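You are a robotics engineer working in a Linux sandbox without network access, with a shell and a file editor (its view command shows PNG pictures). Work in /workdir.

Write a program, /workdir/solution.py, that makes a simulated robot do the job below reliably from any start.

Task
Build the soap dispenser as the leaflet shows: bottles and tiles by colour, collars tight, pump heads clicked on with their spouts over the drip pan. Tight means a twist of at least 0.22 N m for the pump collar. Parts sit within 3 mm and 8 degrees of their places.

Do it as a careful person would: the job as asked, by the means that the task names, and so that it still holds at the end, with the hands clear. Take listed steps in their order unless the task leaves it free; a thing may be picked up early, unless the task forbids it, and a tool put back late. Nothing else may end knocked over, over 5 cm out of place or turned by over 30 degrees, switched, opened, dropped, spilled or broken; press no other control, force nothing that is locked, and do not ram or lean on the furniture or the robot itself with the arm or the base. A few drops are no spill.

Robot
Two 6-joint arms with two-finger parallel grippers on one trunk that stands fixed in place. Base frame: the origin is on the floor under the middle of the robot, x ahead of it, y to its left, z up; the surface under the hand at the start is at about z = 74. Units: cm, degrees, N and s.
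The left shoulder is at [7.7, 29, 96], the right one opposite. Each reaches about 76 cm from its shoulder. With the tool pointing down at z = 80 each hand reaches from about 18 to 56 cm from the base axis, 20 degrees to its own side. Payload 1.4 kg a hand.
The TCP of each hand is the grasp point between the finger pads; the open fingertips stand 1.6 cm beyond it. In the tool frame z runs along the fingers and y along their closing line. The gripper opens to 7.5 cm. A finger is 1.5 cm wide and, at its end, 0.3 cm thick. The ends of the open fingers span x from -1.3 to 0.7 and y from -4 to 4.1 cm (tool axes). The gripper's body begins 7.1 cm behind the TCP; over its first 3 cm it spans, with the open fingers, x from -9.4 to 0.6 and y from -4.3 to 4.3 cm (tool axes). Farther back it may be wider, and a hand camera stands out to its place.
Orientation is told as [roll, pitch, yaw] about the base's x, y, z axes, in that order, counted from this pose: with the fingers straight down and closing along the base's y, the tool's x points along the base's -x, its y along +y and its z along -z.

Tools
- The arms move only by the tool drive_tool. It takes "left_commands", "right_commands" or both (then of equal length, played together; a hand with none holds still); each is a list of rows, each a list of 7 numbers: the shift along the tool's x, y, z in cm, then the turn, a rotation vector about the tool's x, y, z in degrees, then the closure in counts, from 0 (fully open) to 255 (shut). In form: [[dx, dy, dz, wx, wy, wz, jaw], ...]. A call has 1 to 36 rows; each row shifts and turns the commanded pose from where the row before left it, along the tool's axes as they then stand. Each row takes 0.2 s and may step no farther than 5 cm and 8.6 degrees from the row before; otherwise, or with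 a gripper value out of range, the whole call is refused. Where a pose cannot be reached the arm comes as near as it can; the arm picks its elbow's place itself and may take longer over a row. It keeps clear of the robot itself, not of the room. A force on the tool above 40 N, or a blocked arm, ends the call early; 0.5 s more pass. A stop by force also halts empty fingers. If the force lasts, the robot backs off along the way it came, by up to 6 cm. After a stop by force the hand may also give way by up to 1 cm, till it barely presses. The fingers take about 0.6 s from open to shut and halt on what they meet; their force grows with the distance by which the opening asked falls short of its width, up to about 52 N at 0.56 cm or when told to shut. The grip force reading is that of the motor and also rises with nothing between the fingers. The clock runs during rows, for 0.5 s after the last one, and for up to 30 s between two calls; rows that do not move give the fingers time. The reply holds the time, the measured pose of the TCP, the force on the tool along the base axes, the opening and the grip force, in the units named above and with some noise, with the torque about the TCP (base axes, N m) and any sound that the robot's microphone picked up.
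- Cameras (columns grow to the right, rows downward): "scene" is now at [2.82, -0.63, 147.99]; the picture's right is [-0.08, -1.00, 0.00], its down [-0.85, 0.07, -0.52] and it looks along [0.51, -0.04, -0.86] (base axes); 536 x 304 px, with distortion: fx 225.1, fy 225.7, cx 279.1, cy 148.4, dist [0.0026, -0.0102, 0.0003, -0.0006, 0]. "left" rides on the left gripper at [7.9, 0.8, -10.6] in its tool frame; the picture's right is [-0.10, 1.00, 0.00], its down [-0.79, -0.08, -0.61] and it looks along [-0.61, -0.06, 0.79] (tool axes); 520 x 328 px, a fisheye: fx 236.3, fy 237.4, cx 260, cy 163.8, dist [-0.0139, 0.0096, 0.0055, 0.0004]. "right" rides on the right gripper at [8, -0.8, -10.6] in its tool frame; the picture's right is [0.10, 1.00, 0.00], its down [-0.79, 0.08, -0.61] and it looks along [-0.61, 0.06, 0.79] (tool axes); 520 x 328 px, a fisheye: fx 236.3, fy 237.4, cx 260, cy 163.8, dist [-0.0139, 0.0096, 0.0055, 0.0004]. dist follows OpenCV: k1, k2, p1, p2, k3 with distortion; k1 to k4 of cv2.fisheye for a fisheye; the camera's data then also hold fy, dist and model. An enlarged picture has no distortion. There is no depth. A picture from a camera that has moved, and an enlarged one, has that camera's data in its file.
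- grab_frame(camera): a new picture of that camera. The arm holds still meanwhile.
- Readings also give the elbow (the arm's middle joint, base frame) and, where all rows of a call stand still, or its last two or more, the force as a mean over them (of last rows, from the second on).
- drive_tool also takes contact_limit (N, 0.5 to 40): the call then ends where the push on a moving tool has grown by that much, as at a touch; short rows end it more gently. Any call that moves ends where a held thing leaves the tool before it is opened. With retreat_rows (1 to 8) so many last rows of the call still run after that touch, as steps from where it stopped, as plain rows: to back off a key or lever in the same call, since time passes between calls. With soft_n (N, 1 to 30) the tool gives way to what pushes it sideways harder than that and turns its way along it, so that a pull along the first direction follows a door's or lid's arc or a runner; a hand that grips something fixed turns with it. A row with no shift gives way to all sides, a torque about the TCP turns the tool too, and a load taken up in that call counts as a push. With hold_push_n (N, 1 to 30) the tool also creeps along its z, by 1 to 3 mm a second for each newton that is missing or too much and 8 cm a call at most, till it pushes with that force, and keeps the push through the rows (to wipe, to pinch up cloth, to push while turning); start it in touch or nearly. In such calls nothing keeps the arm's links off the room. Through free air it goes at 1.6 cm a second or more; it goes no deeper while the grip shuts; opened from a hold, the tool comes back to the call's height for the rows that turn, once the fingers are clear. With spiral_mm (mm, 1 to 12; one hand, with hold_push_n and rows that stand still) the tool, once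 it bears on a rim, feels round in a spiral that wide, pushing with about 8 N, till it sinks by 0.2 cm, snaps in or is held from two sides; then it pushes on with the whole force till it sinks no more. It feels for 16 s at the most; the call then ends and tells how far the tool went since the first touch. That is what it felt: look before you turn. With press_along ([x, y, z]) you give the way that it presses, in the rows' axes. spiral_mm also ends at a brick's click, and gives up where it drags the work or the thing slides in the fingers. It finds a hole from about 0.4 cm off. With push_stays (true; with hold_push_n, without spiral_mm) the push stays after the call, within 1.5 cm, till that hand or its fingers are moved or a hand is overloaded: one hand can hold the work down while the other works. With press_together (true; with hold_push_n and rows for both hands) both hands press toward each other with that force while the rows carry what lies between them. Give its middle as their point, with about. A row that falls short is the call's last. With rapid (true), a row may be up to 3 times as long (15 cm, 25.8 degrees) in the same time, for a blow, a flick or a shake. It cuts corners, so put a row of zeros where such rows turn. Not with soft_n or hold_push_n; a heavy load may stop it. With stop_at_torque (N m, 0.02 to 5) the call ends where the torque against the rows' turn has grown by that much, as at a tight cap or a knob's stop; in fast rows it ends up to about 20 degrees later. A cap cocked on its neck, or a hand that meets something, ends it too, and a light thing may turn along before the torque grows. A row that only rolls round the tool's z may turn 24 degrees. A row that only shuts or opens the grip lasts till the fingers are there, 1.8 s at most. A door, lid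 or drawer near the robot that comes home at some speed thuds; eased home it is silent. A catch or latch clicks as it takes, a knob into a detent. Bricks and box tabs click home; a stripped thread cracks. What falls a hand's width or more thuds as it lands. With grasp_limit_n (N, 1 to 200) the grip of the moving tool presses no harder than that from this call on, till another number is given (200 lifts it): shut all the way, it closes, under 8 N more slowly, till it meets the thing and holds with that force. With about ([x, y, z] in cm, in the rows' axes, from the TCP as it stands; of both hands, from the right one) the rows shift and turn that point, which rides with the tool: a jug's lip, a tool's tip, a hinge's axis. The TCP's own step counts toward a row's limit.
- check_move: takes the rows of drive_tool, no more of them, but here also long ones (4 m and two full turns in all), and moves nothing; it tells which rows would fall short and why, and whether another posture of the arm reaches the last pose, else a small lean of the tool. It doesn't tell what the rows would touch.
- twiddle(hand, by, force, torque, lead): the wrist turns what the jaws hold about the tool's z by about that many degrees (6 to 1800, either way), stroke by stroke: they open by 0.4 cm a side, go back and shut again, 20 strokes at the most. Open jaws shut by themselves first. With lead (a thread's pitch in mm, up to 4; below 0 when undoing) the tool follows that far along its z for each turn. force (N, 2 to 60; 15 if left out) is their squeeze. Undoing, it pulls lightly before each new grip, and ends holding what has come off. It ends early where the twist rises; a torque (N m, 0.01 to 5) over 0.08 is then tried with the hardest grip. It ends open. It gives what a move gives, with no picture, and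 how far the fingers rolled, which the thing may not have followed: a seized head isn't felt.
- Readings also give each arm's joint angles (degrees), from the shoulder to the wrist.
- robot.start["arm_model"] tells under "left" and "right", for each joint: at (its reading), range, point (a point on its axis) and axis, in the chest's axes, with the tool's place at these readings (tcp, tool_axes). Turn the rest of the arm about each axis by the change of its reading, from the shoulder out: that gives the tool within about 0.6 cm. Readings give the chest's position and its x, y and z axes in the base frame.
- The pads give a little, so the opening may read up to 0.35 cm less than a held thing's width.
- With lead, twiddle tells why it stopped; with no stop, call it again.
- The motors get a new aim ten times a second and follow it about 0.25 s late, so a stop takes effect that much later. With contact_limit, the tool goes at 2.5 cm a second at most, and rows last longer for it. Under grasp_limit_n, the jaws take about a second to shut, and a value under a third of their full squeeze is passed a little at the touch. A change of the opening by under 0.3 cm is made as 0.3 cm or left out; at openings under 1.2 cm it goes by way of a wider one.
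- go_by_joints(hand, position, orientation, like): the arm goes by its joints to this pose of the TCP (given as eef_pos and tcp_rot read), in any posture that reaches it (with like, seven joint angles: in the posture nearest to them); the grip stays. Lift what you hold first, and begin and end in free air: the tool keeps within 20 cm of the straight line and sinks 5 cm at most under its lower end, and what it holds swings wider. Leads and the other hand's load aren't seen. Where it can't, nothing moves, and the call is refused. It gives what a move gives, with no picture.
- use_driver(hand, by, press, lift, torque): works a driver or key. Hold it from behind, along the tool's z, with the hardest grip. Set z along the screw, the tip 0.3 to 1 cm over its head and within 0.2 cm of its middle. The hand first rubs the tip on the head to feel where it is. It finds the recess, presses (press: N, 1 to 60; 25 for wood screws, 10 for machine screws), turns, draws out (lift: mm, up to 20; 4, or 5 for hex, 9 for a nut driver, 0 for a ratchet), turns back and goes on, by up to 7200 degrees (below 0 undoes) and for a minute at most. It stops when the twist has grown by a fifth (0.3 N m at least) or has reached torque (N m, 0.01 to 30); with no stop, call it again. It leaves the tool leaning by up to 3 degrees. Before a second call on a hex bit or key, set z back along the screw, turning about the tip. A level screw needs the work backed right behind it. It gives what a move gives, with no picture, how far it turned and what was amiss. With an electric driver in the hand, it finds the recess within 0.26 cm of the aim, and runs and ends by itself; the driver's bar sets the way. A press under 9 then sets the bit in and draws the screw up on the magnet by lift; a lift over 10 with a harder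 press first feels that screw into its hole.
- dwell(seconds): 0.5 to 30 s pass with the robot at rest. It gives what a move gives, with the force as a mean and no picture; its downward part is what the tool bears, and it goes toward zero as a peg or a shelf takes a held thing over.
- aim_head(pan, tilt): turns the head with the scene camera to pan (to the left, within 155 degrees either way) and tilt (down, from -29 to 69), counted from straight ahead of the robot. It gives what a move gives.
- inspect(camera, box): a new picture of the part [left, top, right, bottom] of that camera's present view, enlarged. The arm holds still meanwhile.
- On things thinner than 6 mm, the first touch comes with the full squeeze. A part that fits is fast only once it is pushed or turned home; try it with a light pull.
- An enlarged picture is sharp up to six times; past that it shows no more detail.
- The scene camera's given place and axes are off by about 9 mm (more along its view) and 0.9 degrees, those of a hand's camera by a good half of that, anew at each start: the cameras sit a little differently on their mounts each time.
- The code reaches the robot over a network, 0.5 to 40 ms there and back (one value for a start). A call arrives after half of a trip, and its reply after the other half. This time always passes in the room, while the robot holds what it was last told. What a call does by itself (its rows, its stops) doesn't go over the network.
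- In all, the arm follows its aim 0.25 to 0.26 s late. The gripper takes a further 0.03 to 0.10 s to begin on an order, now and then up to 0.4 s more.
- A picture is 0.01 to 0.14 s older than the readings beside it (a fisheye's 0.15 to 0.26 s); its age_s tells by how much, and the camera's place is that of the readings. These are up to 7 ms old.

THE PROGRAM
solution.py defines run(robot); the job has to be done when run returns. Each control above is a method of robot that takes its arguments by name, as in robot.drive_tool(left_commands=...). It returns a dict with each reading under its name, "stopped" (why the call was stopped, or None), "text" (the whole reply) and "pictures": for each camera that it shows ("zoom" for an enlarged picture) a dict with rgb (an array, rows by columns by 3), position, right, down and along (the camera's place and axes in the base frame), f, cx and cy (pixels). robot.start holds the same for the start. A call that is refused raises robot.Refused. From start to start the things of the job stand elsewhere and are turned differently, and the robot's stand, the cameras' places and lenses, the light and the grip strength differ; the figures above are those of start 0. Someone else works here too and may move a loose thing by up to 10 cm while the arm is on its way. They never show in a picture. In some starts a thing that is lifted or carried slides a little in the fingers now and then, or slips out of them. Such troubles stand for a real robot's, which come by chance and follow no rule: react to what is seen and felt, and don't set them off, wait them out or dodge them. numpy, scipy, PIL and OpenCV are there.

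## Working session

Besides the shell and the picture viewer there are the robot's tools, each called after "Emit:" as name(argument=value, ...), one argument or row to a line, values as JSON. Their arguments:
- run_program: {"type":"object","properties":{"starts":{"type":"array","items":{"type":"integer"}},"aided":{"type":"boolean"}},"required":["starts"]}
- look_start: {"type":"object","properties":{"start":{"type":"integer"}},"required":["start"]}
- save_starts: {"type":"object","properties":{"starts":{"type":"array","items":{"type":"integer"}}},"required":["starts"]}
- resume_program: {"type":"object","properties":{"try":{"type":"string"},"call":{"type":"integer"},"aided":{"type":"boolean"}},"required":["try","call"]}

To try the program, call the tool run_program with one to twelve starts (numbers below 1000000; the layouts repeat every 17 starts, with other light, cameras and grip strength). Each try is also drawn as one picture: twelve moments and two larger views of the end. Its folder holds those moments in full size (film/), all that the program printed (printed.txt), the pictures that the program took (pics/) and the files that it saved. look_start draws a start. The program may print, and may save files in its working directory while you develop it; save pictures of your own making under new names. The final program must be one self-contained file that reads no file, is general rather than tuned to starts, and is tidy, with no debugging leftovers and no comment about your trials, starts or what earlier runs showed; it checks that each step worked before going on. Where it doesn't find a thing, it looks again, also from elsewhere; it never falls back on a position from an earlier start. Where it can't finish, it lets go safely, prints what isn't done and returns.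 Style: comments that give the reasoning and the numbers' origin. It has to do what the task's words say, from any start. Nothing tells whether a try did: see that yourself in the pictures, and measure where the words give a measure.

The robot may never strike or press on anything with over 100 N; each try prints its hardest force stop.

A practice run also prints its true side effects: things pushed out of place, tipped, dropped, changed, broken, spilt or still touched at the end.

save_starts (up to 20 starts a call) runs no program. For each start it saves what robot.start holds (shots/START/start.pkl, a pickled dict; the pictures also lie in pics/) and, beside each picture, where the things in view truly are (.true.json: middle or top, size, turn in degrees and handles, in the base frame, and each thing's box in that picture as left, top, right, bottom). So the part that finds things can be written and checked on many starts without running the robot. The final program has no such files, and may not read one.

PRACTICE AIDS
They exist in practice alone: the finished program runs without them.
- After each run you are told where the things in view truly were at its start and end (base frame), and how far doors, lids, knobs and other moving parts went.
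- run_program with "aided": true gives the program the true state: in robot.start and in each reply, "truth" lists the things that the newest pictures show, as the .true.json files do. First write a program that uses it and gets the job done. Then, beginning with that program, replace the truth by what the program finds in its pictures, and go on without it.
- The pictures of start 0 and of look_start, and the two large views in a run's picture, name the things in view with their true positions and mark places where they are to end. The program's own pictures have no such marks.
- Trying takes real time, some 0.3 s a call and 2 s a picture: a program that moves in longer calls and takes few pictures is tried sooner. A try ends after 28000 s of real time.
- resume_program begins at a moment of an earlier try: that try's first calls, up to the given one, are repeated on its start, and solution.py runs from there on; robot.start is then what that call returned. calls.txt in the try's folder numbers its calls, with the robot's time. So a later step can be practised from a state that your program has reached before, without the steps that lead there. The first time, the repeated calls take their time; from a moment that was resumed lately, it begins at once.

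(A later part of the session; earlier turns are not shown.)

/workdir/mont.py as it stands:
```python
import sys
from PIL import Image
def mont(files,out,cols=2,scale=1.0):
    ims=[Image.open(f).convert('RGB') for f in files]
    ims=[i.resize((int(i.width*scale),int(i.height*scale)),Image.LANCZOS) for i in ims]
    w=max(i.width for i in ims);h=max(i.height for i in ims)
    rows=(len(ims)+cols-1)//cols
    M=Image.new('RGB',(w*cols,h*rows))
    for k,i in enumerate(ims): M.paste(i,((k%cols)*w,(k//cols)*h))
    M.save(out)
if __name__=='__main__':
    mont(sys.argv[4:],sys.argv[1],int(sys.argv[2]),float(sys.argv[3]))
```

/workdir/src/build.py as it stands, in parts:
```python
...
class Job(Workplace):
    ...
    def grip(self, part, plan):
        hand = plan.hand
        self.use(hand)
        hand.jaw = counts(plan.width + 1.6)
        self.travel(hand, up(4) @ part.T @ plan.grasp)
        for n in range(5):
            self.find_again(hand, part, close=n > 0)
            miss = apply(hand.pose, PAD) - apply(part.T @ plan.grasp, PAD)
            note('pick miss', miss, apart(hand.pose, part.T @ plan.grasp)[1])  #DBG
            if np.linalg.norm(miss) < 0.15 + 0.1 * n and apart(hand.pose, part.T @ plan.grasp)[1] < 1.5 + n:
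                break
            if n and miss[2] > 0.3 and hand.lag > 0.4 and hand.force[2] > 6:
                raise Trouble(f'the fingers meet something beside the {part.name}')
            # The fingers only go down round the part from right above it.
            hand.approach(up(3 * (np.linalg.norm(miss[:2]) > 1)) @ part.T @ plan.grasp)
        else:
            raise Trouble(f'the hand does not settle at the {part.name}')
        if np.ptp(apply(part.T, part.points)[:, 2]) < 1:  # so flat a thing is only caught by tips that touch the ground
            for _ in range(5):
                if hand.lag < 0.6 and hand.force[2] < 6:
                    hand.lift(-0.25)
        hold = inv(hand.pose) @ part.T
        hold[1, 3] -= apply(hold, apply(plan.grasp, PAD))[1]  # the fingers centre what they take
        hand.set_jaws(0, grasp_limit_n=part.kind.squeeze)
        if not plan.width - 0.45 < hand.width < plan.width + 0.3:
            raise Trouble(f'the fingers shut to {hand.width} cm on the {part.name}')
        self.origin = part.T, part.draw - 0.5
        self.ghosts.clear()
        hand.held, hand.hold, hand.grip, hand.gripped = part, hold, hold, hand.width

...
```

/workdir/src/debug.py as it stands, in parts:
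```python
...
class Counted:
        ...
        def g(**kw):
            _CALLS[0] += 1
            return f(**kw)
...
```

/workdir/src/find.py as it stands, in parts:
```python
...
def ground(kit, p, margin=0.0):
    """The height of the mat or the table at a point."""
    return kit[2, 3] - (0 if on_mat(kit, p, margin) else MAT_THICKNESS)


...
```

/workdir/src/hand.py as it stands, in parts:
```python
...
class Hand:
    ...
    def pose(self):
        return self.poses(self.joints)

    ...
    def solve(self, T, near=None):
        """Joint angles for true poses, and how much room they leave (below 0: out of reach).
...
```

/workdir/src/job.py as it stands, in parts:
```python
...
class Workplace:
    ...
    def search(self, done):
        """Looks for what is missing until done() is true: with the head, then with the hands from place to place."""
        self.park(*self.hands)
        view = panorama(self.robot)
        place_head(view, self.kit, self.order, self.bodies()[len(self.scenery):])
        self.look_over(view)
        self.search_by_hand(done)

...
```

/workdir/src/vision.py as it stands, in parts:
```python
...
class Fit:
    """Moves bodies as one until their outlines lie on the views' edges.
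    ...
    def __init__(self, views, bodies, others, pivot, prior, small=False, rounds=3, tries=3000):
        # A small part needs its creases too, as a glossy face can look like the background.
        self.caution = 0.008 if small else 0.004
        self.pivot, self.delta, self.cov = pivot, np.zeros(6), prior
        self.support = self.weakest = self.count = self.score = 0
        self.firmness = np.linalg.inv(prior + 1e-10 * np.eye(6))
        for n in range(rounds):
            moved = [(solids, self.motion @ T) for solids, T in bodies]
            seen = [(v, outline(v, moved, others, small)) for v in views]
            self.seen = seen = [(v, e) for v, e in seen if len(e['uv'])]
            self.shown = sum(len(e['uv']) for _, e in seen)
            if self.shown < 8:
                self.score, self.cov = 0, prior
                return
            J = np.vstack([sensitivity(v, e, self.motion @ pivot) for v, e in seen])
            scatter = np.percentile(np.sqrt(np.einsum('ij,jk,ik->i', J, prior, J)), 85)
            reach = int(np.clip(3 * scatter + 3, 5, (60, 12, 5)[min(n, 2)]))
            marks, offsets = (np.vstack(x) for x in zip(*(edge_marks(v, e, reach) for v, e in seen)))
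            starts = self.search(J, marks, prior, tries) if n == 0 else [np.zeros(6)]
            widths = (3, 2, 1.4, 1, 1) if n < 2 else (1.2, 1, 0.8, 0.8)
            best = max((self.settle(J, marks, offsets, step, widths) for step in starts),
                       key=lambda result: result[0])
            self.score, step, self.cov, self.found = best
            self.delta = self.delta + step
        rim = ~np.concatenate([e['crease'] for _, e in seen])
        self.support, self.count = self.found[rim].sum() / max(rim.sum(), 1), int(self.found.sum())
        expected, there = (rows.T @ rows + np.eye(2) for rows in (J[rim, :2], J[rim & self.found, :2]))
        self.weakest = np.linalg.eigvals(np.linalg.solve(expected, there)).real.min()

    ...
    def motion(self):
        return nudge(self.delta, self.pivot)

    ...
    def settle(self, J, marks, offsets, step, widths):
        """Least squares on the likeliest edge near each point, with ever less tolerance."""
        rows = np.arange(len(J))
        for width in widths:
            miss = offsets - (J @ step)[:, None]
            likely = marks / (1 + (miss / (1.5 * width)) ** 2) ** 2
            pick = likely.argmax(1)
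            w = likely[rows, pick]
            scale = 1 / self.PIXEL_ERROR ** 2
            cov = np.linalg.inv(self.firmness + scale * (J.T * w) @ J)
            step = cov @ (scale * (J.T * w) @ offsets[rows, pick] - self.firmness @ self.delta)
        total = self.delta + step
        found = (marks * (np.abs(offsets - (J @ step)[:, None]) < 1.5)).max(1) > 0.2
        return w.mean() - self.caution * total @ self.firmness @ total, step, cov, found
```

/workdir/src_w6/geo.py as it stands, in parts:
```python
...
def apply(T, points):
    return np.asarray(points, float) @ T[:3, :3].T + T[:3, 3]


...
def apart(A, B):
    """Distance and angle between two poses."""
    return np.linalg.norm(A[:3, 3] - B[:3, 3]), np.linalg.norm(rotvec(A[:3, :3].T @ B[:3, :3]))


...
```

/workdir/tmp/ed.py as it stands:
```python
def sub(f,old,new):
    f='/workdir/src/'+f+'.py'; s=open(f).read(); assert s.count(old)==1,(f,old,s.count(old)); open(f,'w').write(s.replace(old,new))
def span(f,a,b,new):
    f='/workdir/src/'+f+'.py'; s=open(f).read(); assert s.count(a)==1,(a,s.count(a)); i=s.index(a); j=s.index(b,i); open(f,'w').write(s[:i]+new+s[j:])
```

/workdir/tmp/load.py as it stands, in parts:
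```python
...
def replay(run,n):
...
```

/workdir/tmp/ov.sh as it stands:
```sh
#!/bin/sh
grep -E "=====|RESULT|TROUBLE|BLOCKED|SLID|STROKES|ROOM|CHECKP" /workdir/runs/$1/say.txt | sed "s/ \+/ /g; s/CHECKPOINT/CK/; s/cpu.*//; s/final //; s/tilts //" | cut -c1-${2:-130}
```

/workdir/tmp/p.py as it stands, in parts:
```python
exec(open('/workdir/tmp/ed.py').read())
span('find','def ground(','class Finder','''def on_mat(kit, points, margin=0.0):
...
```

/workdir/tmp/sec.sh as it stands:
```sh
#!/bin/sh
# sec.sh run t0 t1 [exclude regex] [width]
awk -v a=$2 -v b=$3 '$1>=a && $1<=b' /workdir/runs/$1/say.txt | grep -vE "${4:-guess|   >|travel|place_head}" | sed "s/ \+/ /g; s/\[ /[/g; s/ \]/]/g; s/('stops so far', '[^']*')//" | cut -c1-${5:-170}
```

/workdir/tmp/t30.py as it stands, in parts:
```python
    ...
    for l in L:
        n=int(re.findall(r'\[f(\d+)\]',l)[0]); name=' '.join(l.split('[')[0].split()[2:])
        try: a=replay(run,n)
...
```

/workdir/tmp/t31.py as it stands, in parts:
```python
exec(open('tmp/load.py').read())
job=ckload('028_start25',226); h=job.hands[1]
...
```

```bash
cd /workdir; tmp/ov.sh 029_start21 | sed -n 9,20p; t=$(grep "===== drip pan" runs/029_start21/say.txt | head -1 | cut -d' ' -f1); grep "FOUND drip" runs/029_start21/say.txt; tmp/sec.sh 029_start21 $t $((t+75)) 'guess|travel|place_head' 190 | head -70
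```

```text
156 RESULT orange tile True [ 0. 0.02 0.02 0.22 -0.12 -0.36] 
156 CK 123 drip pan 
156 ===== drip pan left True 10.0 10.0 cost 5.6 [46.2 -4.09 76.45] 
181 RESULT drip pan False [0. 0. 0. 0. 0. 0.] 
181 TROUBLE drip pan it is not to be seen where it was put 
187 CK 149 drip pan 
302 TROUBLE drip pan it is nowhere to be seen 
310 CK 201 drip pan 
416 TROUBLE drip pan it is nowhere to be seen 
422 CK 251 drip pan 
529 TROUBLE drip pan it is nowhere to be seen 
537 CK 301 drip pan 
5 FOUND drip pan [34.58 21.01 74.9 ] 0.31 0.05 
156 > l 6 [48.83 -10.69 82.66] lag [-0.08 0.04 -0.27] [0.32 0.38 -0.17] F [-0.51 -0.14 -0.8] M [0.03 -0.03 -0.01] w 5.23 0.1 
156 locate left [0.03 0.07 -0.06 0.26 0.02 -0.07] sd [0.17 0.19 0.21] [0.01 0.01 0.01] 0.83 925 [f067]
156 fit orange tile [-0. 0.01 0.02 0.22 -0.12 -0.36] [0.04 0.01 0.02 0.48 0.73 0.88] sup 0.92 0.85 score 0.75 135 [f068]
156 fit orange tile [0. 0.01 0.02 0.19 -0.29 -0.45] [0.05 0.01 0.03 0.69 1.08 1.29] sup 0.93 0.87 score 0.75 136 [f069]
156 RESULT orange tile True [0. 0.02 0.02 0.22 -0.12 -0.36] 
156 TRUTH [('orange name tile', [48.7, -11.6, 78.0], -91.0, 0), ('pink name tile', [48.7, -5.0, 78.0], -90.0, 0)] 
156 CHECKPOINT 123 drip pan cpu 115.53 
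156 ===== drip pan left final True tilts 10.0 10.0 cost 5.6 [46.2 -4.09 76.45] 
162 > l 22 [34.71 23.58 81.2] lag [0.1 0.07 -0.07] [0.03 0.01 0.03] F [-0.08 -0.1 1.58] M [-0.01 -0.01 0.03] w 4.82 0.0 
162 locate left [-0.03 0.03 0.09 0.12 -0.1 0.12] sd [0.26 0.18 0.13] [0.04 0.07 0.07] 0.94 146 [f070]
162 fit drip pan [-0.12 -0.18 -0. -0.01 0. -0.15] [0.01 0.04 0.05 0.32 0.33 0.15] sup 0.69 0.19 score 0.62 156 [f071]
162 fit drip pan [-0.12 -0.58 -0. -0.01 -0. -0.15] [0.02 0.03 0.05 0.32 0.33 0.16] sup 0.67 0.2 score 0.61 154 [f072]
162 pick miss [0.23 0.16 4.11] 0.47 
165 > l 7 [34.45 23.56 77.21] lag [0.01 0.14 0.04] [0.23 0.01 0.15] F [-0.77 -0.47 1.82] M [0.04 0. 0.02] w 4.82 0.2 
165 locate left [-0.06 -0.04 -0.02 -0.01 0.03 -0.19] sd [0.2 0.14 0.1] [0.04 0.09 0.06] 0.89 103 [f073]
165 fit drip pan [-0.01 -0.01 -0.01 -0.02 0. -0.03] [0.01 0.03 0.04 0.2 0.17 0.12] sup 0.7 0.26 score 0.6 173 [f074]
165 fit drip pan [-0.01 -0.01 -0.01 -0.05 0.01 -0.03] [0.01 0.03 0.04 0.3 0.33 0.12] sup 0.7 0.26 score 0.6 173 [f075]
165 pick miss [-0.06 0.09 0.01] 0.19 
167 > l 2 [34.42 23.48 77.1] lag [0.03 0.05 -0.05] [0.03 0.01 -0.25] F [-0.91 0.2 0.87] M [-0.01 -0.01 0.] w 3.13 30.8 {'grasp_limit_n': 30} 
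168 > l 6 [34.29 23.52 80.43] lag [-0.11 0.1 -0.21] [0.05 0.18 -0.27] F [0.27 0.2 -3.74] M [0. -0.03 -0.01] w 3.13 30.4 
172 > l 16 [46.09 -1.4 81.01] lag [-0.04 0.04 -0.07] [-0.42 0.29 -0.19] F [0.26 -0.29 0.47] M [-0.06 0.03 -0.03] w 3.13 30.8 
172 locate left [-0.16 -0.05 -0.12 0.22 -0.07 0.01] sd [0.2 0.2 0.19] [0.01 0.01 0.02] 0.78 801 [f076]
172 fit drip pan [0.05 -0.01 -0.02 -0.01 -0.13 -0.18] [0.03 0.02 0.06 0.39 0.55 0.21] sup 0.48 0.05 score 0.35 84 [f077]
172 fit drip pan [-0.35 -0.05 0.23 0.61 11.02 2.44] [0.06 0.02 0.06 0.9 0.23 0.23] sup 0.68 0.12 score 0.42 116 [f078]
175 > l 6 [46.19 -1.43 79.46] lag [-0.03 0. -0.09] [-0.09 0.25 0.1] F [-5.23 4.11 -0.62] M [0.01 0.01 0.] w 3.13 30.5 
175 locate left [0. 0.06 -0.07 0.04 -0.03 0.01] sd [0.09 0.09 0.09] [0.01 0.01 0.01] 0.8 849 [f079]
175 fit drip pan [0. 0. -0.04 0.02 0.29 -0.03] [0.03 0.01 0.04 0.39 0.47 0.15] sup 0.68 0.05 score 0.46 144 [f080]
175 fit drip pan [0.19 0.02 0.08 -0.02 3.23 -0.18] [0.03 0.01 0.05 0.87 0.23 0.2] sup 0.77 0.18 score 0.52 155 [f081]
175 align [-0.01 0.04 -0.14 0.37 0.23 -0.04] 
175 TRUTH [('steel drip pan', [45.4, 0.9, 78.0], -90.0, 0)] 
176 > l 2 [46.14 -1.28 78.99] lag [-0.09 0.08 -0.03] [-0.01 0.34 0.08] F [4.2 -3.6 0.7] M [0.07 -0.02 0.01] w 3.13 30.8 
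177 > l 2 [46.17 -1.31 78.8] lag [-0.07 0.04 0.22] [-0.03 0.23 0.3] F [5.6 -6.1 5.7] M [0.03 -0.04 0.01] w 3.13 30.1 
177 felt [-0.03 0.1 0.08 0.36 0.25 0.01] 
179 > l 2 [46.17 -1.31 78.8] lag [-0.11 -0.01 0.27] [-0.03 0.23 0.2] F [-0.44 0.03 -0.29] M [-0.02 0. 0.01] w 4.03 0.0 
181 > l 6 [46.25 -1.3 82.55] lag [-0.06 0.01 -0.11] [0.06 0.33 0.18] F [1.42 -1.03 -1.68] M [0. 0.02 -0.01] w 4.03 0.1 
181 locate left [-0.1 0.02 -0.06 0.11 0.13 0.18] sd [0.16 0.16 0.15] [0.01 0.01 0.01] 0.8 1079 [f082]
181 fit drip pan [-0.02 -0.05 0.08 0.29 0.01 0.22] [0.02 0.05 0.08 0.42 0.93 0.2] sup 0.69 0.15 score 0.54 119 [f083]
181 fit drip pan [-0.16 -0.04 2.09 -0.4 1.66 0.08] [0.04 0.05 0.1 0.89 3.7 0.16] sup 0.76 0.22 score 0.57 174 [f084]
181 RESULT drip pan False [0. 0. 0. 0. 0. 0.] 
181 TRUTH [('pink name tile', [48.7, -5.0, 78.0], -90.0, 0), ('steel drip pan', [45.3, 0.9, 77.5], -90.0, 2)] 
181 TROUBLE drip pan it is not to be seen where it was put 
183 > l 2 [46.23 -1.37 82.78] lag [0.04 -0.04 0.17] [-0.14 0.23 0.2] F [-4.34 3.3 -0.4] M [-0.03 0. 0.02] w 5.03 0.0 
184 > l 6 [46.21 -1.27 86.69] lag [-0.11 -0.05 0.06] [-0.08 0.19 0.1] F [-0.14 0.36 0.71] M [0.01 0.03 -0.02] w 5.03 0.1 
186 > r 2 [26.99 -47.02 100.91] lag [-0.03 0.01 -0.09] [-0.05 0.12 -0.12] F [2.05 -2. 1.42] M [-0.02 0.02 -0.01] w 7.05 0.0 
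187 > r 3 [27.01 -47.03 100.93] lag [0.03 -0.05 0.] [-0.14 0.01 -0.13] F [-2.21 1.58 -1.77] M [-0.03 0.02 -0.01] w 7.05 0.0 
187 CHECKPOINT 149 drip pan cpu 119.08 
192 > l 26 [27.01 47.06 101.] lag [0.03 -0.03 -0.04] [0.07 0.2 -0.13] F [3.89 1.44 1.75] M [0. 0.02 0.] w 5.03 0.1 
203 > r 18 [37.41 -4.08 98.77] lag [-0.06 0.01 -0.15] [-0.1 0.11 0.25] F [-4.24 -3.74 -2.58] M [0.04 -0.01 0.03] w 7.05 0.1 
203 locate right [-0.03 -0.05 -0.23 -0.08 -0.14 -0.05] sd [0.21 0.25 0.24] [0.04 0.07 0.05] 0.83 1109 [f087]
211 > r 18 [26.97 -47.07 101.09] lag [-0.01 -0.08 0.02] [-0.46 0.12 -0.32] F [2.63 -2.42 1.87] M [0. 0. -0.02] w 7.05 0.0 
214 > l 11 [29.91 25.92 98.91] lag [-0.06 0.05 0.01] [0.03 0.26 -0.08] F [3.41 -0.42 1.91] M [-0.03 0.02 -0.06] w 5.03 0.1 
214 locate left [0.01 -0.21 -0.13 -0.5 0.04 0.4] sd [0.2 0.15 0.15] [0.06 0.06 0.07] 0.77 539 [f088]
222 > l 9 [44.33 24.04 98.99] lag [-0.12 -0.04 0.03] [-0.26 0.17 0.26] F [-4.54 0.12 -2.22] M [-0.01 0.03 0.01] w 5.03 0.0 
222 locate left [0.09 -0.03 0.13 -0.22 -0.27 -0.1] sd [0.18 0.16 0.17] [0.08 0.06 0.09] 0.77 435 [f089]
```

```bash
cd /workdir && R=runs/029_start21; python3 mont.py tmp/m.jpg 1 1 $R/f071.jpg $R/f074.jpg $R/f080.jpg $R/f083.jpg
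```

```text
(no output)
```

View /workdir/tmp/m.jpg

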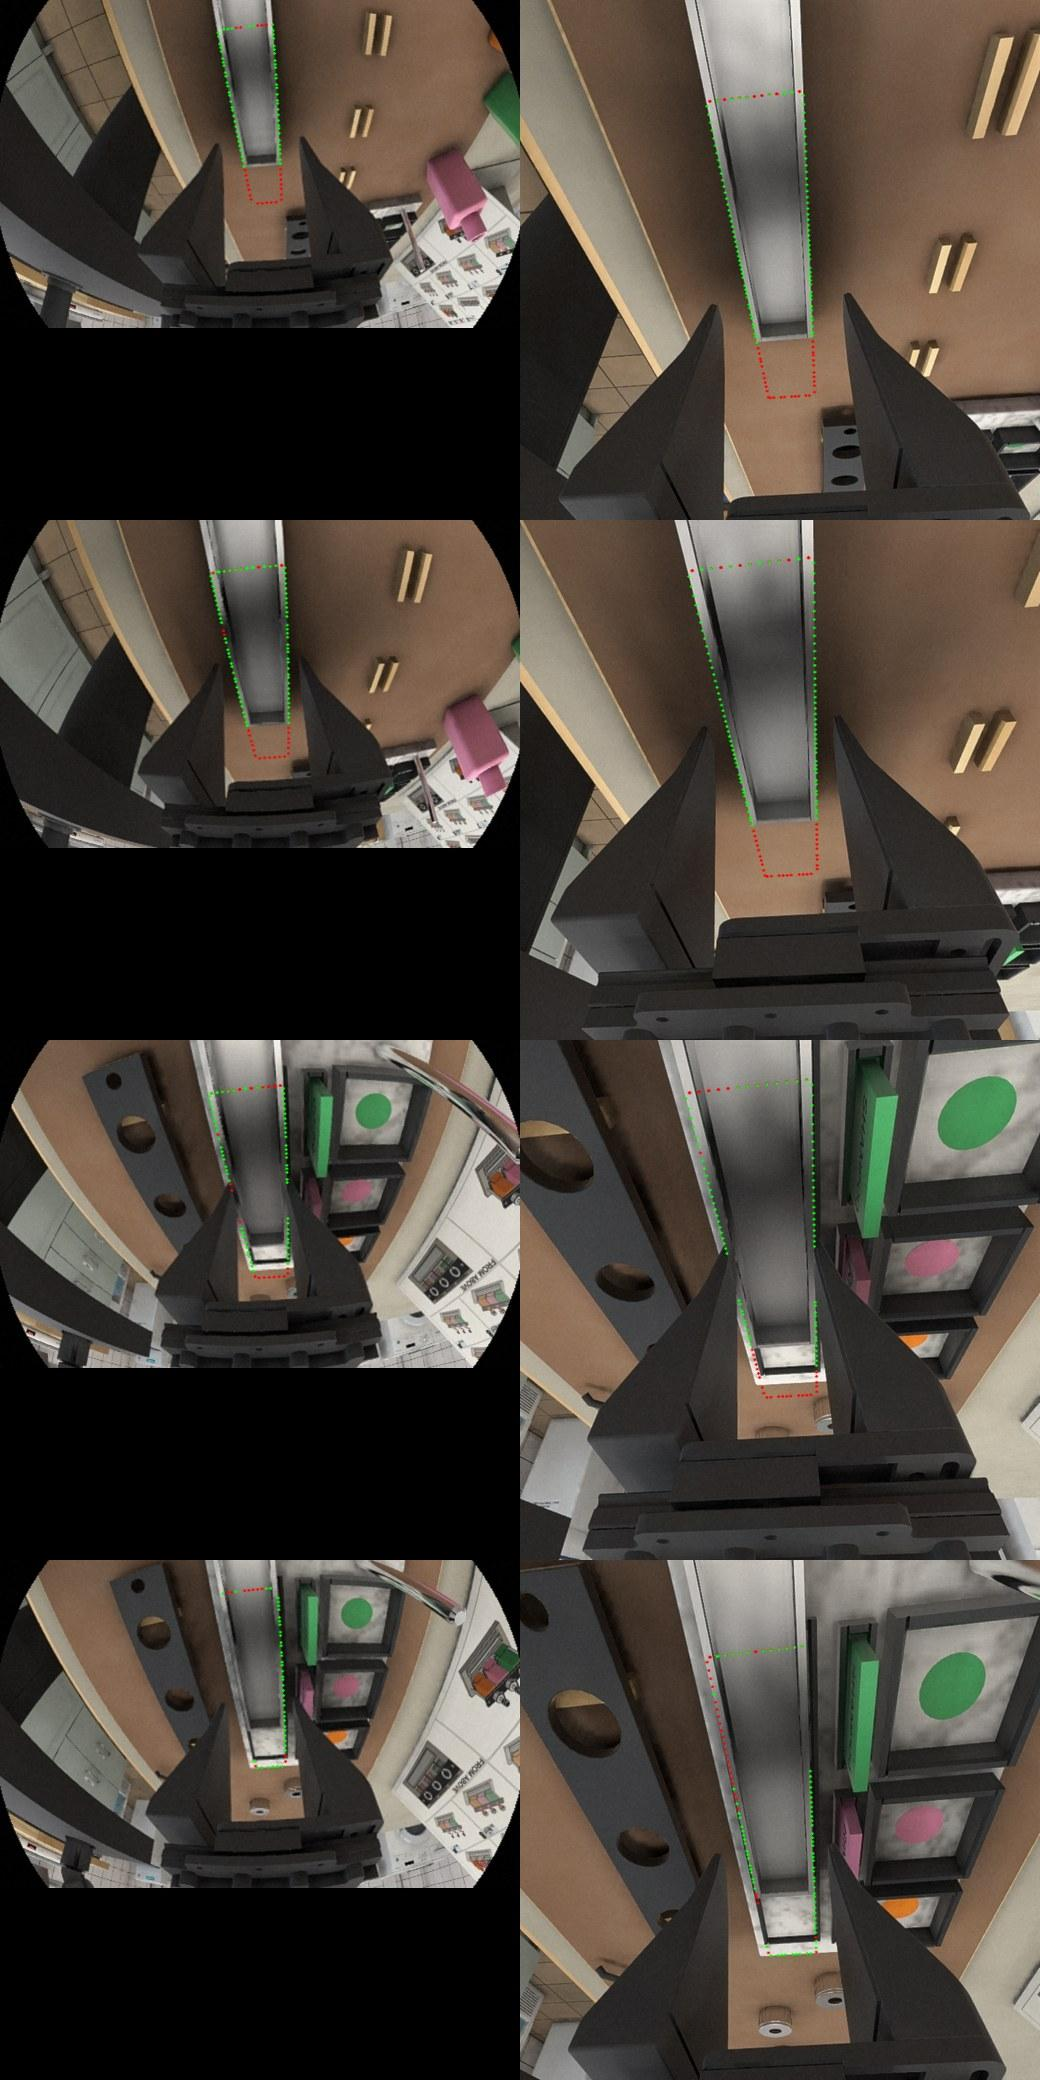

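```bash
cd /workdir && t=$(grep "===== yoke" runs/029_start19/say.txt | head -1 | cut -d' ' -f1); tmp/sec.sh 029_start19 $t $((t+125)) 'guess|place_head|locate' 230 | head -80
```

```text
274 > l 6 [46.46 -5.22 90.13] lag [0.09 -0.06 0.03] [-0.28 -0.45 -0.36] F [-0.82 0.77 -0.51] M [0.01 -0.04 0.] w 3.33 0.1 
274 fit orange bottle [0.01 0.02 0.01 -0.04 -0.3 0.07] [0.06 0.02 0.04 0.21 0.33 0.72] sup 0.8 0.77 score 0.56 147 [f134]
274 fit orange bottle [0.03 0.01 0. -0.1 -0.42 0.37] [0.08 0.03 0.05 0.24 0.38 0.9] sup 0.81 0.77 score 0.57 153 [f135]
274 RESULT orange bottle True [0.04 0.02 0.01 -0.04 -0.3 0.07] 
274 TRUTH [('orange name tile', [43.7, -6.5, 78.0], -90.0, 0), ('orange refill bottle', [47.5, -6.6, 81.8], 90.0, 0)] 
274 CHECKPOINT 227 yoke cpu 141.46 
274 ===== yoke left final True tilts 20.0 20.0 cost 3.78 [46.57 1.35 84.45] 
274 travel left [32.02 4.94 81.61] rise 2 lack 0.1 
280 > l 19 [32.01 4.95 81.75] lag [0.04 0.05 0.13] [-0.03 -0.16 -0.01] F [0.15 0.17 1.81] M [0.07 -0.04 0.01] w 5.85 0.0 
280 fit yoke [0.06 0.03 -0.07 -0.07 -0.01 -0.27] [0.01 0.02 0.03 0.16 0.3 0.09] sup 0.85 0.25 score 0.51 413 [f137]
280 fit yoke [0.06 0.03 -0.07 -0.07 -0.01 -0.27] [0.01 0.02 0.03 0.16 0.3 0.09] sup 0.85 0.25 score 0.51 413 [f138]
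280 pick miss [-0.13 0.03 4.19] 0.44 
282 > l 7 [32.2 4.98 77.62] lag [0.08 0.02 0.07] [-0.16 -0.16 0.18] F [-0.32 -0.31 2.07] M [0.06 -0.01 0.05] w 5.85 0.0 
282 fit yoke [-0.01 -0.02 -0.02 -0.04 -0. 0.14] [0.01 0.02 0.02 0.09 0.13 0.08] sup 0.81 0.31 score 0.51 431 [f140]
282 fit yoke [-0.02 -0.02 -0.02 -0.07 -0.05 0.14] [0.01 0.02 0.02 0.11 0.29 0.08] sup 0.81 0.3 score 0.51 431 [f141]
282 pick miss [0.07 0.02 0.1] 0.14 
284 > l 3 [32.14 4.99 77.38] lag [0.08 0.02 0.08] [-0.06 -0.08 0.15] F [-1.39 0.93 1.71] M [0.03 0.02 0.04] w 5.85 0.2 
285 > l 3 [32.13 5.02 77.12] lag [0.06 0.06 0.07] [-0.07 -0.09 0.15] F [-1.25 0.9 2.03] M [0.02 0.06 0.03] w 5.85 0.0 
286 > l 3 [32.18 4.98 76.84] lag [0.1 0. 0.04] [-0.19 -0.18 0.18] F [-0.54 -0.11 2.21] M [0.05 -0.03 0.04] w 5.85 0.0 
288 > l 3 [32.15 5. 76.57] lag [0.08 -0.03 0.05] [-0.09 -0.1 0.15] F [-1.17 0.88 1.69] M [0. 0. 0.] w 5.85 0.1 
289 > l 3 [32.16 5. 76.49] lag [0.09 0.02 0.2] [-0.1 -0.11 0.15] F [-1. 0.9 5.86] M [0.05 0.12 -0.05] w 5.85 0.1 
290 > l 2 [32.19 4.97 76.46] lag [0.11 -0.04 0.19] [-0.1 -0.11 0.05] F [-1.3 1.35 5.19] M [0.04 0.12 -0.03] w 4.13 41.0 {'grasp_limit_n': 45} 
292 > l 6 [32.17 4.98 79.67] lag [0.07 -0. -0.13] [0.02 -0. 0.01] F [0.2 -1.1 -3.43] M [-0.06 -0.05 0.02] w 2.65 0.0 stopped in row 6 (left hand): the held thing left the tool; the commanded pose is now the measured one ('stopped 
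292 TROUBLE yoke the yoke does not come free 
292 travel left [32.08 5. 79.49] rise 0 lack 0.28 
295 > l 5 [32.11 5.02 79.58] lag [0.07 0.06 0.08] [0.02 0.22 -0.14] F [0.02 -0.41 1.2] M [-0.01 0.05 -0.01] w 0.0 0.0 
297 > l 6 [32.08 4.96 83.42] lag [0.03 -0.01 -0.07] [-0.01 0.11 -0.21] F [0.23 -0.25 -1.9] M [-0.04 -0.04 -0.04] w 0.0 0.0 
298 > r 3 [27.14 -47.12 100.9] lag [0.06 -0.12 -0.15] [-0.17 0.16 -0.34] F [0.31 0.16 0.18] M [-0.01 0.02 0.01] w 6.01 0.1 
298 CHECKPOINT 243 yoke cpu 144.99 
298 travel left [27. 47. 101.] rise 0 lack 0.1 
302 > l 19 [26.94 47.07 100.91] lag [-0.08 0.05 -0.09] [-0.28 -0.07 -0.01] F [0.26 0.24 -1.97] M [0.04 -0.03 -0.01] w 0.0 0.1 
302 FOUND yoke [32.1 1.73 75.78] -0.57 0.04 
302 ===== yoke right final True tilts 19.99 20.0 cost 3.82 [46.57 1.35 84.45] 
302 travel right [32.07 -1.8 81.59] rise 0 lack 0.02 
330 > r 20 [32.22 -2.02 81.42] lag [0.15 -0.21 -0.17] [-0.32 0.14 -0.17] F [-2.89 -2.76 1.05] M [-0.01 -0.01 -0.01] w 5.72 0.1 
330 fit yoke [0.01 -0.07 -0.1 -0.01 -0.27 0.21] [0.01 0.02 0.03 0.2 1.03 0.09] sup 0.8 0.24 score 0.41 403 [f145]
330 fit yoke [0.01 -0.07 -0.1 -0.01 -0.28 0.21] [0.01 0.02 0.03 0.2 1.03 0.09] sup 0.8 0.24 score 0.41 403 [f146]
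330 pick miss [0.25 0.07 3.82] 0.37 
332 > r 7 [32.18 -2.09 77.34] lag [0.14 -0.22 -0.16] [-0.14 -0.22 -0.59] F [-1.07 0.42 1.54] M [-0.06 -0.02 -0.08] w 5.72 0.1 
332 fit yoke [0.01 0.01 0.02 -0.06 -0.37 -0.11] [0.01 0.02 0.02 0.12 0.6 0.08] sup 0.77 0.33 score 0.44 426 [f148]
332 fit yoke [0.01 0. 0.02 -0.07 -0.69 -0.11] [0.01 0.02 0.02 0.12 0.71 0.08] sup 0.77 0.32 score 0.44 423 [f149]
332 pick miss [0.21 -0.33 -0.17] 0.71 
335 > r 6 [32.12 -1.95 77.44] lag [0.07 -0.07 -0.06] [-0.23 0.06 -0.35] F [-0.28 0.1 2.23] M [-0.01 0.03 0.01] w 5.72 0.0 
335 fit yoke [0. 0.02 -0.02 -0.05 0.09 -0.01] [0.01 0.03 0.02 0.12 0.62 0.08] sup 0.78 0.3 score 0.44 422 [f151]
335 fit yoke [0. 0.03 -0.02 -0.05 0.2 -0.01] [0.01 0.03 0.02 0.12 0.77 0.08] sup 0.78 0.3 score 0.44 423 [f152]
335 pick miss [0.04 -0.06 -0.03] 0.32 
337 > r 3 [32.15 -1.93 77.28] lag [0.07 -0.11 -0.02] [-0.23 0.07 -0.45] F [-0.45 0.29 2.04] M [-0.03 0.03 -0.01] w 5.72 0.1 
338 > r 3 [32.16 -1.93 76.93] lag [0.04 -0.06 -0.12] [-0.23 0.07 -0.35] F [-2.06 -1.05 1.65] M [-0.02 0.01 -0.01] w 5.72 0.1 
339 > r 3 [32.19 -1.95 76.71] lag [0.11 -0.12 -0.09] [-0.23 0.07 -0.35] F [-0.97 -0.82 1.64] M [-0.03 0.02 0.] w 5.72 0.0 
340 > r 3 [32.18 -1.96 76.58] lag [0.1 -0.13 0.03] [-0.22 0.08 -0.45] F [1.06 0.92 5.48] M [0. 0.14 -0.02] w 5.72 0.0 
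341 > r 3 [32.15 -1.97 76.52] lag [0.06 -0.11 0.24] [-0.22 0.17 -0.32] F [-2.08 -2.41 10.08] M [0.03 0.21 0.07] w 5.72 0.1 
343 > r 2 [32.08 -1.93 76.5] lag [-0.01 -0.11 0.21] [-0.02 0.46 -0.13] F [-0.8 -0.64 9.57] M [-0.26 0.23 0.] w 4.13 40.6 {'grasp_limit_n': 45} 
344 > r 6 [32.08 -1.99 79.52] lag [0.03 -0.14 -0.28] [-0.09 0.55 0.24] F [-0.42 0. -2.68] M [0. 0.02 -0.06] w 4.13 40.8 
344 travel right [46.55 -2.31 89.88] rise 2 lack 0.1 
348 > r 13 [46.59 -2.37 90.03] lag [0.11 -0.11 -0.04] [-0.49 0.34 -0.26] F [1.34 0.79 1.11] M [-0.08 -0.04 0.] w 4.13 40.4 
348 fit yoke [0.01 0.01 0.05 0.14 0.05 0.21] [0.01 0.01 0.02 0.33 0.12 0.14] sup 0.76 0.37 score 0.53 377 [f154]
348 fit yoke [0.01 0.01 0.05 0.21 0.04 0.19] [0.01 0.01 0.02 0.53 0.12 0.2] sup 0.75 0.36 score 0.53 374 [f155]
350 > r 6 [46.51 -2.28 88.21] lag [-0.01 -0.05 -0.32] [-0.61 0.21 -0.13] F [6.25 3.65 0.6] M [-0.06 -0.02 -0.02] w 4.13 40.7 
350 fit yoke [0.01 0.01 0.04 0.14 0.07 0.19] [0.01 0.01 0.02 0.33 0.12 0.14] sup 0.8 0.42 score 0.49 388 [f157]
350 fit yoke [0.01 0.01 0.04 0.3 0.07 0.14] [0.01 0.01 0.02 0.55 0.13 0.21] sup 0.8 0.42 score 0.49 387 [f158]
350 align [-0.09 0.05 -0.24 -0.32 0.26 0.07] 
352 > r 6 [46.57 -2.36 88.37] lag [-0.01 -0.06 -0.14] [-0.24 0.32 -0.05] F [5.97 3.8 0.58] M [-0.1 0.01 -0.03] w 4.13 41.0 
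352 fit yoke [0.01 0.01 0.04 0.17 0.08 0.18] [0.01 0.01 0.02 0.33 0.12 0.14] sup 0.79 0.43 score 0.49 390 [f160]
352 fit yoke [0.01 0.01 0.05 0.34 0.07 0.13] [0.01 0.01 0.02 0.55 0.13 0.21] sup 0.8 0.44 score 0.5 387 [f161]
352 align [-0.03 0.01 0.08 0.09 0.2 0.01] 
352 TRUTH [('black yoke', [47.4, -0.1, 88.1], -90.0, 0)] 
354 > r 2 [46.52 -2.31 87.84] lag [0.01 -0.05 -0.11] [-0.13 0.21 -0.08] F [5. 2.6 0.8] M [-0.04 0. -0.06] w 4.13 40.2 
355 > r 2 [46.56 -2.28 87.66] lag [0.04 -0.03 0.03] [-0.13 0.22 0.02] F [2.5 2.2 0.5] M [-0.07 0.01 -0.01] w 4.13 40.2 
356 > r 3 [46.55 -2.28 86.51] lag [0.07 0.01 0.2] [0.1 -0.19 -0.04] F [-0.3 -1.1 1.1] M [-0.06 -0.01 -0.06] w 4.13 40.2 
357 > r 2 [46.61 -2.28 86.09] lag [0.12 -0.02 0.06] [0.1 -0.19 -0.04] F [0.5 0.6 -0.5] M [-0.07 0.01 -0.04] w 4.13 40.6 
358 > r 2 [46.55 -2.32 85.66] lag [0.08 -0.05 0.14] [0.11 -0.2 0.06] F [-0.4 0.1 0.5] M [-0.08 0. 0.02] w 4.13 41.2 
359 > r 2 [46.56 -2.31 85.23] lag [0.08 -0.04 0.09] [0.12 -0.21 0.06] F [0.2 0.4 0.9] M [-0.03 -0.01 -0.06] w 4.13 40.9 
360 > r 2 [46.54 -2.36 85.07] lag [0.07 -0.09 0.32] [0.13 -0.22 -0.04] F [7.3 4.1 6.8] M [-0.21 0.03 0.03] w 4.13 40.4 
360 felt [-0.02 -0.05 -0.24 0.19 -0.07 0.03] 
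361 > r 2 [46.53 -2.37 85.01] lag [-0.03 -0.03 0.22] [0.03 -0.03 0.02] F [1.82 1.07 3.17] M [-0.06 0.06 0.01] w 5.02 0.0 
363 > r 6 [46.61 -2.31 88.81] lag [0.11 -0.06 -0.24] [0.21 0.17 0.02] F [0.75 0.7 -1.68] M [-0.03 -0.01 0.] w 5.02 0.0 
363 fit yoke [0.01 -0.01 -0.13 0. -0.12 0.12] [0.01 0.02 0.04 0.25 0.73 0.09] sup 0.75 0.35 score 0.53 242 [f163]
363 fit yoke [0.01 -0.01 -0.14 -0.01 -0.3 0.11] [0.01 0.02 0.04 0.27 1.04 0.1] sup 0.74 0.37 score 0.53 238 [f164]
363 RESULT yoke True [0.01 -0.01 -0.13 0. -0.12 0.12] 
363 TRUTH [('black yoke', [47.5, -0.1, 84.9], -90.0, 0), ('pink refill bottle', [47.6, 0.0, 81.8], -90.0, 0)] 
```

```bash
cd /workdir && python3 - <<'E'
exec(open('/workdir/tmp/ed.py').read())
sub('build','''        if np.ptp(apply(part.T, part.points)[:, 2]) < 1:  # so flat a thing is only caught by tips that touch the ground
''','''        if apply(part.T, part.points)[:, 2].max() < ground(self.kit, part.T[:3, 3]) + 1:
            # So flat a thing is only caught by fingertips that touch the ground.
''')
sub('vision','''        found = (marks * (np.abs(offsets - (J @ step)[:, None]) < 1.5)).max(1) > 0.2
        return w.mean() - self.caution * total @ self.firmness @ total, step, cov, found''','''        clarity = (marks * (np.abs(offsets - (J @ step)[:, None]) < 1.5)).max(1)
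        return w.mean() - self.caution * total @ self.firmness @ total, step, cov, clarity''')
sub('vision','''            self.score, step, self.cov, self.found = best
''','''            self.score, step, self.cov, clarity = best
            self.found = clarity > 0.2
            self.clarity, self.J = clarity, J  #DBG
''')
E
cat > tmp/t32.py <<'E'
exec(open('tmp/load.py').read())
import re
name=sys.argv[1]
def metr(f):
    if f.shown<8: return np.zeros(4)
    rim=~np.concatenate([e['crease'] for _,e in f.seen]); J=f.J[rim,:2]; c=f.clarity[rim]; out=[f.support]
    for w in (c>0.2, c>0.4, np.clip((c-0.25)/0.3,0,1)):
        out.append(np.linalg.eigvals(np.linalg.solve(J.T@J+np.eye(2),(J.T*w)@J+np.eye(2))).real.min())
    return np.array(out)
for run in sorted(glob.glob('runs/02[49]_*')):
    L=open(run+'/say.txt').read().split('\n'); i=[k for k,l in enumerate(L) if '===== '+name in l]
    if not i: continue
    ns=[int(re.search(r'\[f(\d+)\]',l)[1]) for l in L[i[0]:] if ' fit '+name in l and '[f' in l]
    for n in ns[0:3:2]:
        V,B,O,piv,pr=replay(run[5:],n); f=Fit(V,B,O,piv,pr,small=True); T=f.motion@B[0][1]; bad=[]
        for d in (-6.6,-3,2,4,6.6):
            U=T@pose((0,d,0)); g=Fit(V,[(B[0][0],U)],O,pose(U[:3,3]),pr,small=True)
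            if apart(g.motion@U,T)[0]>0.4: bad.append(metr(g))
        print(run[5:],n,metr(f),np.max(bad,0),flush=True)
E
timeout 570 python3 tmp/t32.py "drip pan" > tmp/a.txt & timeout 570 python3 tmp/t32.py yoke > tmp/b.txt; wait; paste tmp/a.txt tmp/b.txt
```

```text
024_start17 71 [0.9  0.96 0.96 0.96] [0.8  0.02 0.   0.  ]	024_start17 178 [0.86 0.32 0.32 0.32] [0.86 0.93 0.9  0.89]
024_start17 74 [0.91 0.98 0.97 0.96] [0.78 0.   0.   0.  ]	024_start17 181 [0.8  0.36 0.13 0.15] [0.76 0.19 0.19 0.19]
024_start18 74 [0.95 0.98 0.98 0.98] [0.78 0.08 0.02 0.02]	024_start18 167 [0.88 0.48 0.45 0.45] [0.86 0.93 0.84 0.84]
024_start18 77 [0.96 0.99 0.97 0.98] [0.78 0.1  0.03 0.04]	024_start18 170 [0.83 0.31 0.3  0.3 ] [0.88 0.9  0.86 0.85]
024_start24 68 [1. 1. 1. 1.] [0.71 0.07 0.07 0.06]	024_start24 164 [0.96 0.92 0.9  0.9 ] [0.83 0.88 0.87 0.87]
024_start24 71 [0.99 1.   1.   0.97] [0.68 0.08 0.06 0.03]	024_start24 167 [0.62 0.38 0.1  0.17] [0.64 0.05 0.04 0.04]
024_start27 68 [0.99 1.   0.99 1.  ] [0.77 0.07 0.   0.  ]	024_start27 158 [0.89 0.79 0.79 0.78] [0.81 0.57 0.57 0.57]
024_start27 71 [0.99 0.99 0.96 0.96] [0.86 0.08 0.06 0.06]	024_start27 161 [0.84 0.73 0.73 0.71] [0.77 0.82 0.8  0.78]
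024_start28 79 [0.57 0.03 0.03 0.03] [0.65 0.58 0.58 0.58]	024_start29 173 [0.85 0.41 0.36 0.35] [0.83 0.57 0.52 0.53]
024_start28 82 [0.54 0.03 0.03 0.03] [0.71 0.76 0.75 0.75]	024_start29 176 [0.86 0.6  0.55 0.54] [0.82 0.79 0.78 0.77]
024_start29 80 [1. 1. 1. 1.] [0.77 0.06 0.   0.01]	024_start33 151 [0.82 0.38 0.14 0.19] [0.75 0.24 0.23 0.23]
024_start29 83 [1.   1.   0.99 0.99] [0.85 0.09 0.02 0.02]	024_start33 154 [0.77 0.43 0.27 0.29] [0.43 0.06 0.04 0.04]
024_start33 71 [0.93 0.98 0.97 0.97] [0.78 0.08 0.02 0.02]	029_start19 137 [0.85 0.25 0.25 0.25] [0.84 0.65 0.63 0.63]
024_start33 74 [0.93 0.99 0.91 0.92] [0.76 0.1  0.   0.  ]	029_start19 140 [0.81 0.31 0.3  0.3 ] [0.84 0.89 0.87 0.87]
029_start19 65 [0.99 1.   1.   1.  ] [0.89 0.55 0.15 0.13]	029_start20 166 [0.84 0.21 0.21 0.21] [0.88 0.94 0.86 0.85]
029_start19 68 [0.99 0.99 0.99 0.99] [0.91 0.88 0.88 0.88]	029_start20 169 [0.8  0.2  0.11 0.11] [0.55 0.04 0.04 0.04]
029_start20 68 [0.98 1.   1.   1.  ] [0.86 0.02 0.02 0.02]	029_start26 152 [0.82 0.24 0.23 0.23] [0.83 0.64 0.61 0.6 ]
029_start20 71 [0.94 0.99 0.98 0.98] [0.83 0.03 0.01 0.01]	029_start26 155 [0.82 0.47 0.45 0.45] [0.8  0.89 0.74 0.75]
029_start21 71 [0.69 0.19 0.01 0.02] [1. 1. 1. 1.]	029_start30 151 [0.83 0.29 0.11 0.11] [0.77 0.18 0.18 0.18]
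029_start21 74 [0.7  0.26 0.14 0.11] [0.97 0.92 0.9  0.9 ]	029_start30 154 [0.83 0.71 0.55 0.54] [0.49 0.05 0.05 0.05]
029_start26 65 [0.94 0.77 0.55 0.56] [0.95 0.91 0.77 0.79]	029_start31 173 [0.82 0.17 0.17 0.16] [0.83 0.37 0.37 0.37]
029_start26 68 [0.99 1.   0.81 0.78] [0.7  0.07 0.01 0.01]	029_start31 176 [0.79 0.2  0.18 0.18] [0.63 0.16 0.16 0.16]
029_start30 74 [0.97 0.99 0.99 0.94] [0.83 0.03 0.02 0.02]	029_start42 151 [0.83 0.23 0.2  0.2 ] [0.81 0.42 0.42 0.42]
029_start30 77 [0.9  0.97 0.82 0.76] [0.69 0.02 0.   0.  ]	029_start42 154 [0.79 0.21 0.19 0.19] [0.78 0.42 0.39 0.37]
029_start31 83 [1. 1. 1. 1.] [0.8  0.13 0.06 0.05]	029_start45 178 [0.88 0.73 0.6  0.61] [0.84 0.82 0.82 0.82]
029_start31 86 [1.   1.   0.98 0.97] [0.87 0.84 0.83 0.83]	029_start45 181 [0.92 0.91 0.86 0.85] [0.83 0.87 0.86 0.85]
029_start42 71 [0.94 0.85 0.78 0.79] [0.78 0.23 0.15 0.12]	
029_start42 74 [0.9  0.66 0.64 0.62] [0.74 0.33 0.26 0.21]	
029_start45 73 [0.9  0.96 0.95 0.95] [0.77 0.25 0.07 0.08]	
029_start45 76 [0.88 0.96 0.93 0.94] [0.66 0.44 0.44 0.44]	
```

```bash
cd /workdir && python3 mont.py tmp/m.jpg 1 1 runs/029_start20/f166.jpg runs/029_start31/f176.jpg
```

```text
(no output)
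```

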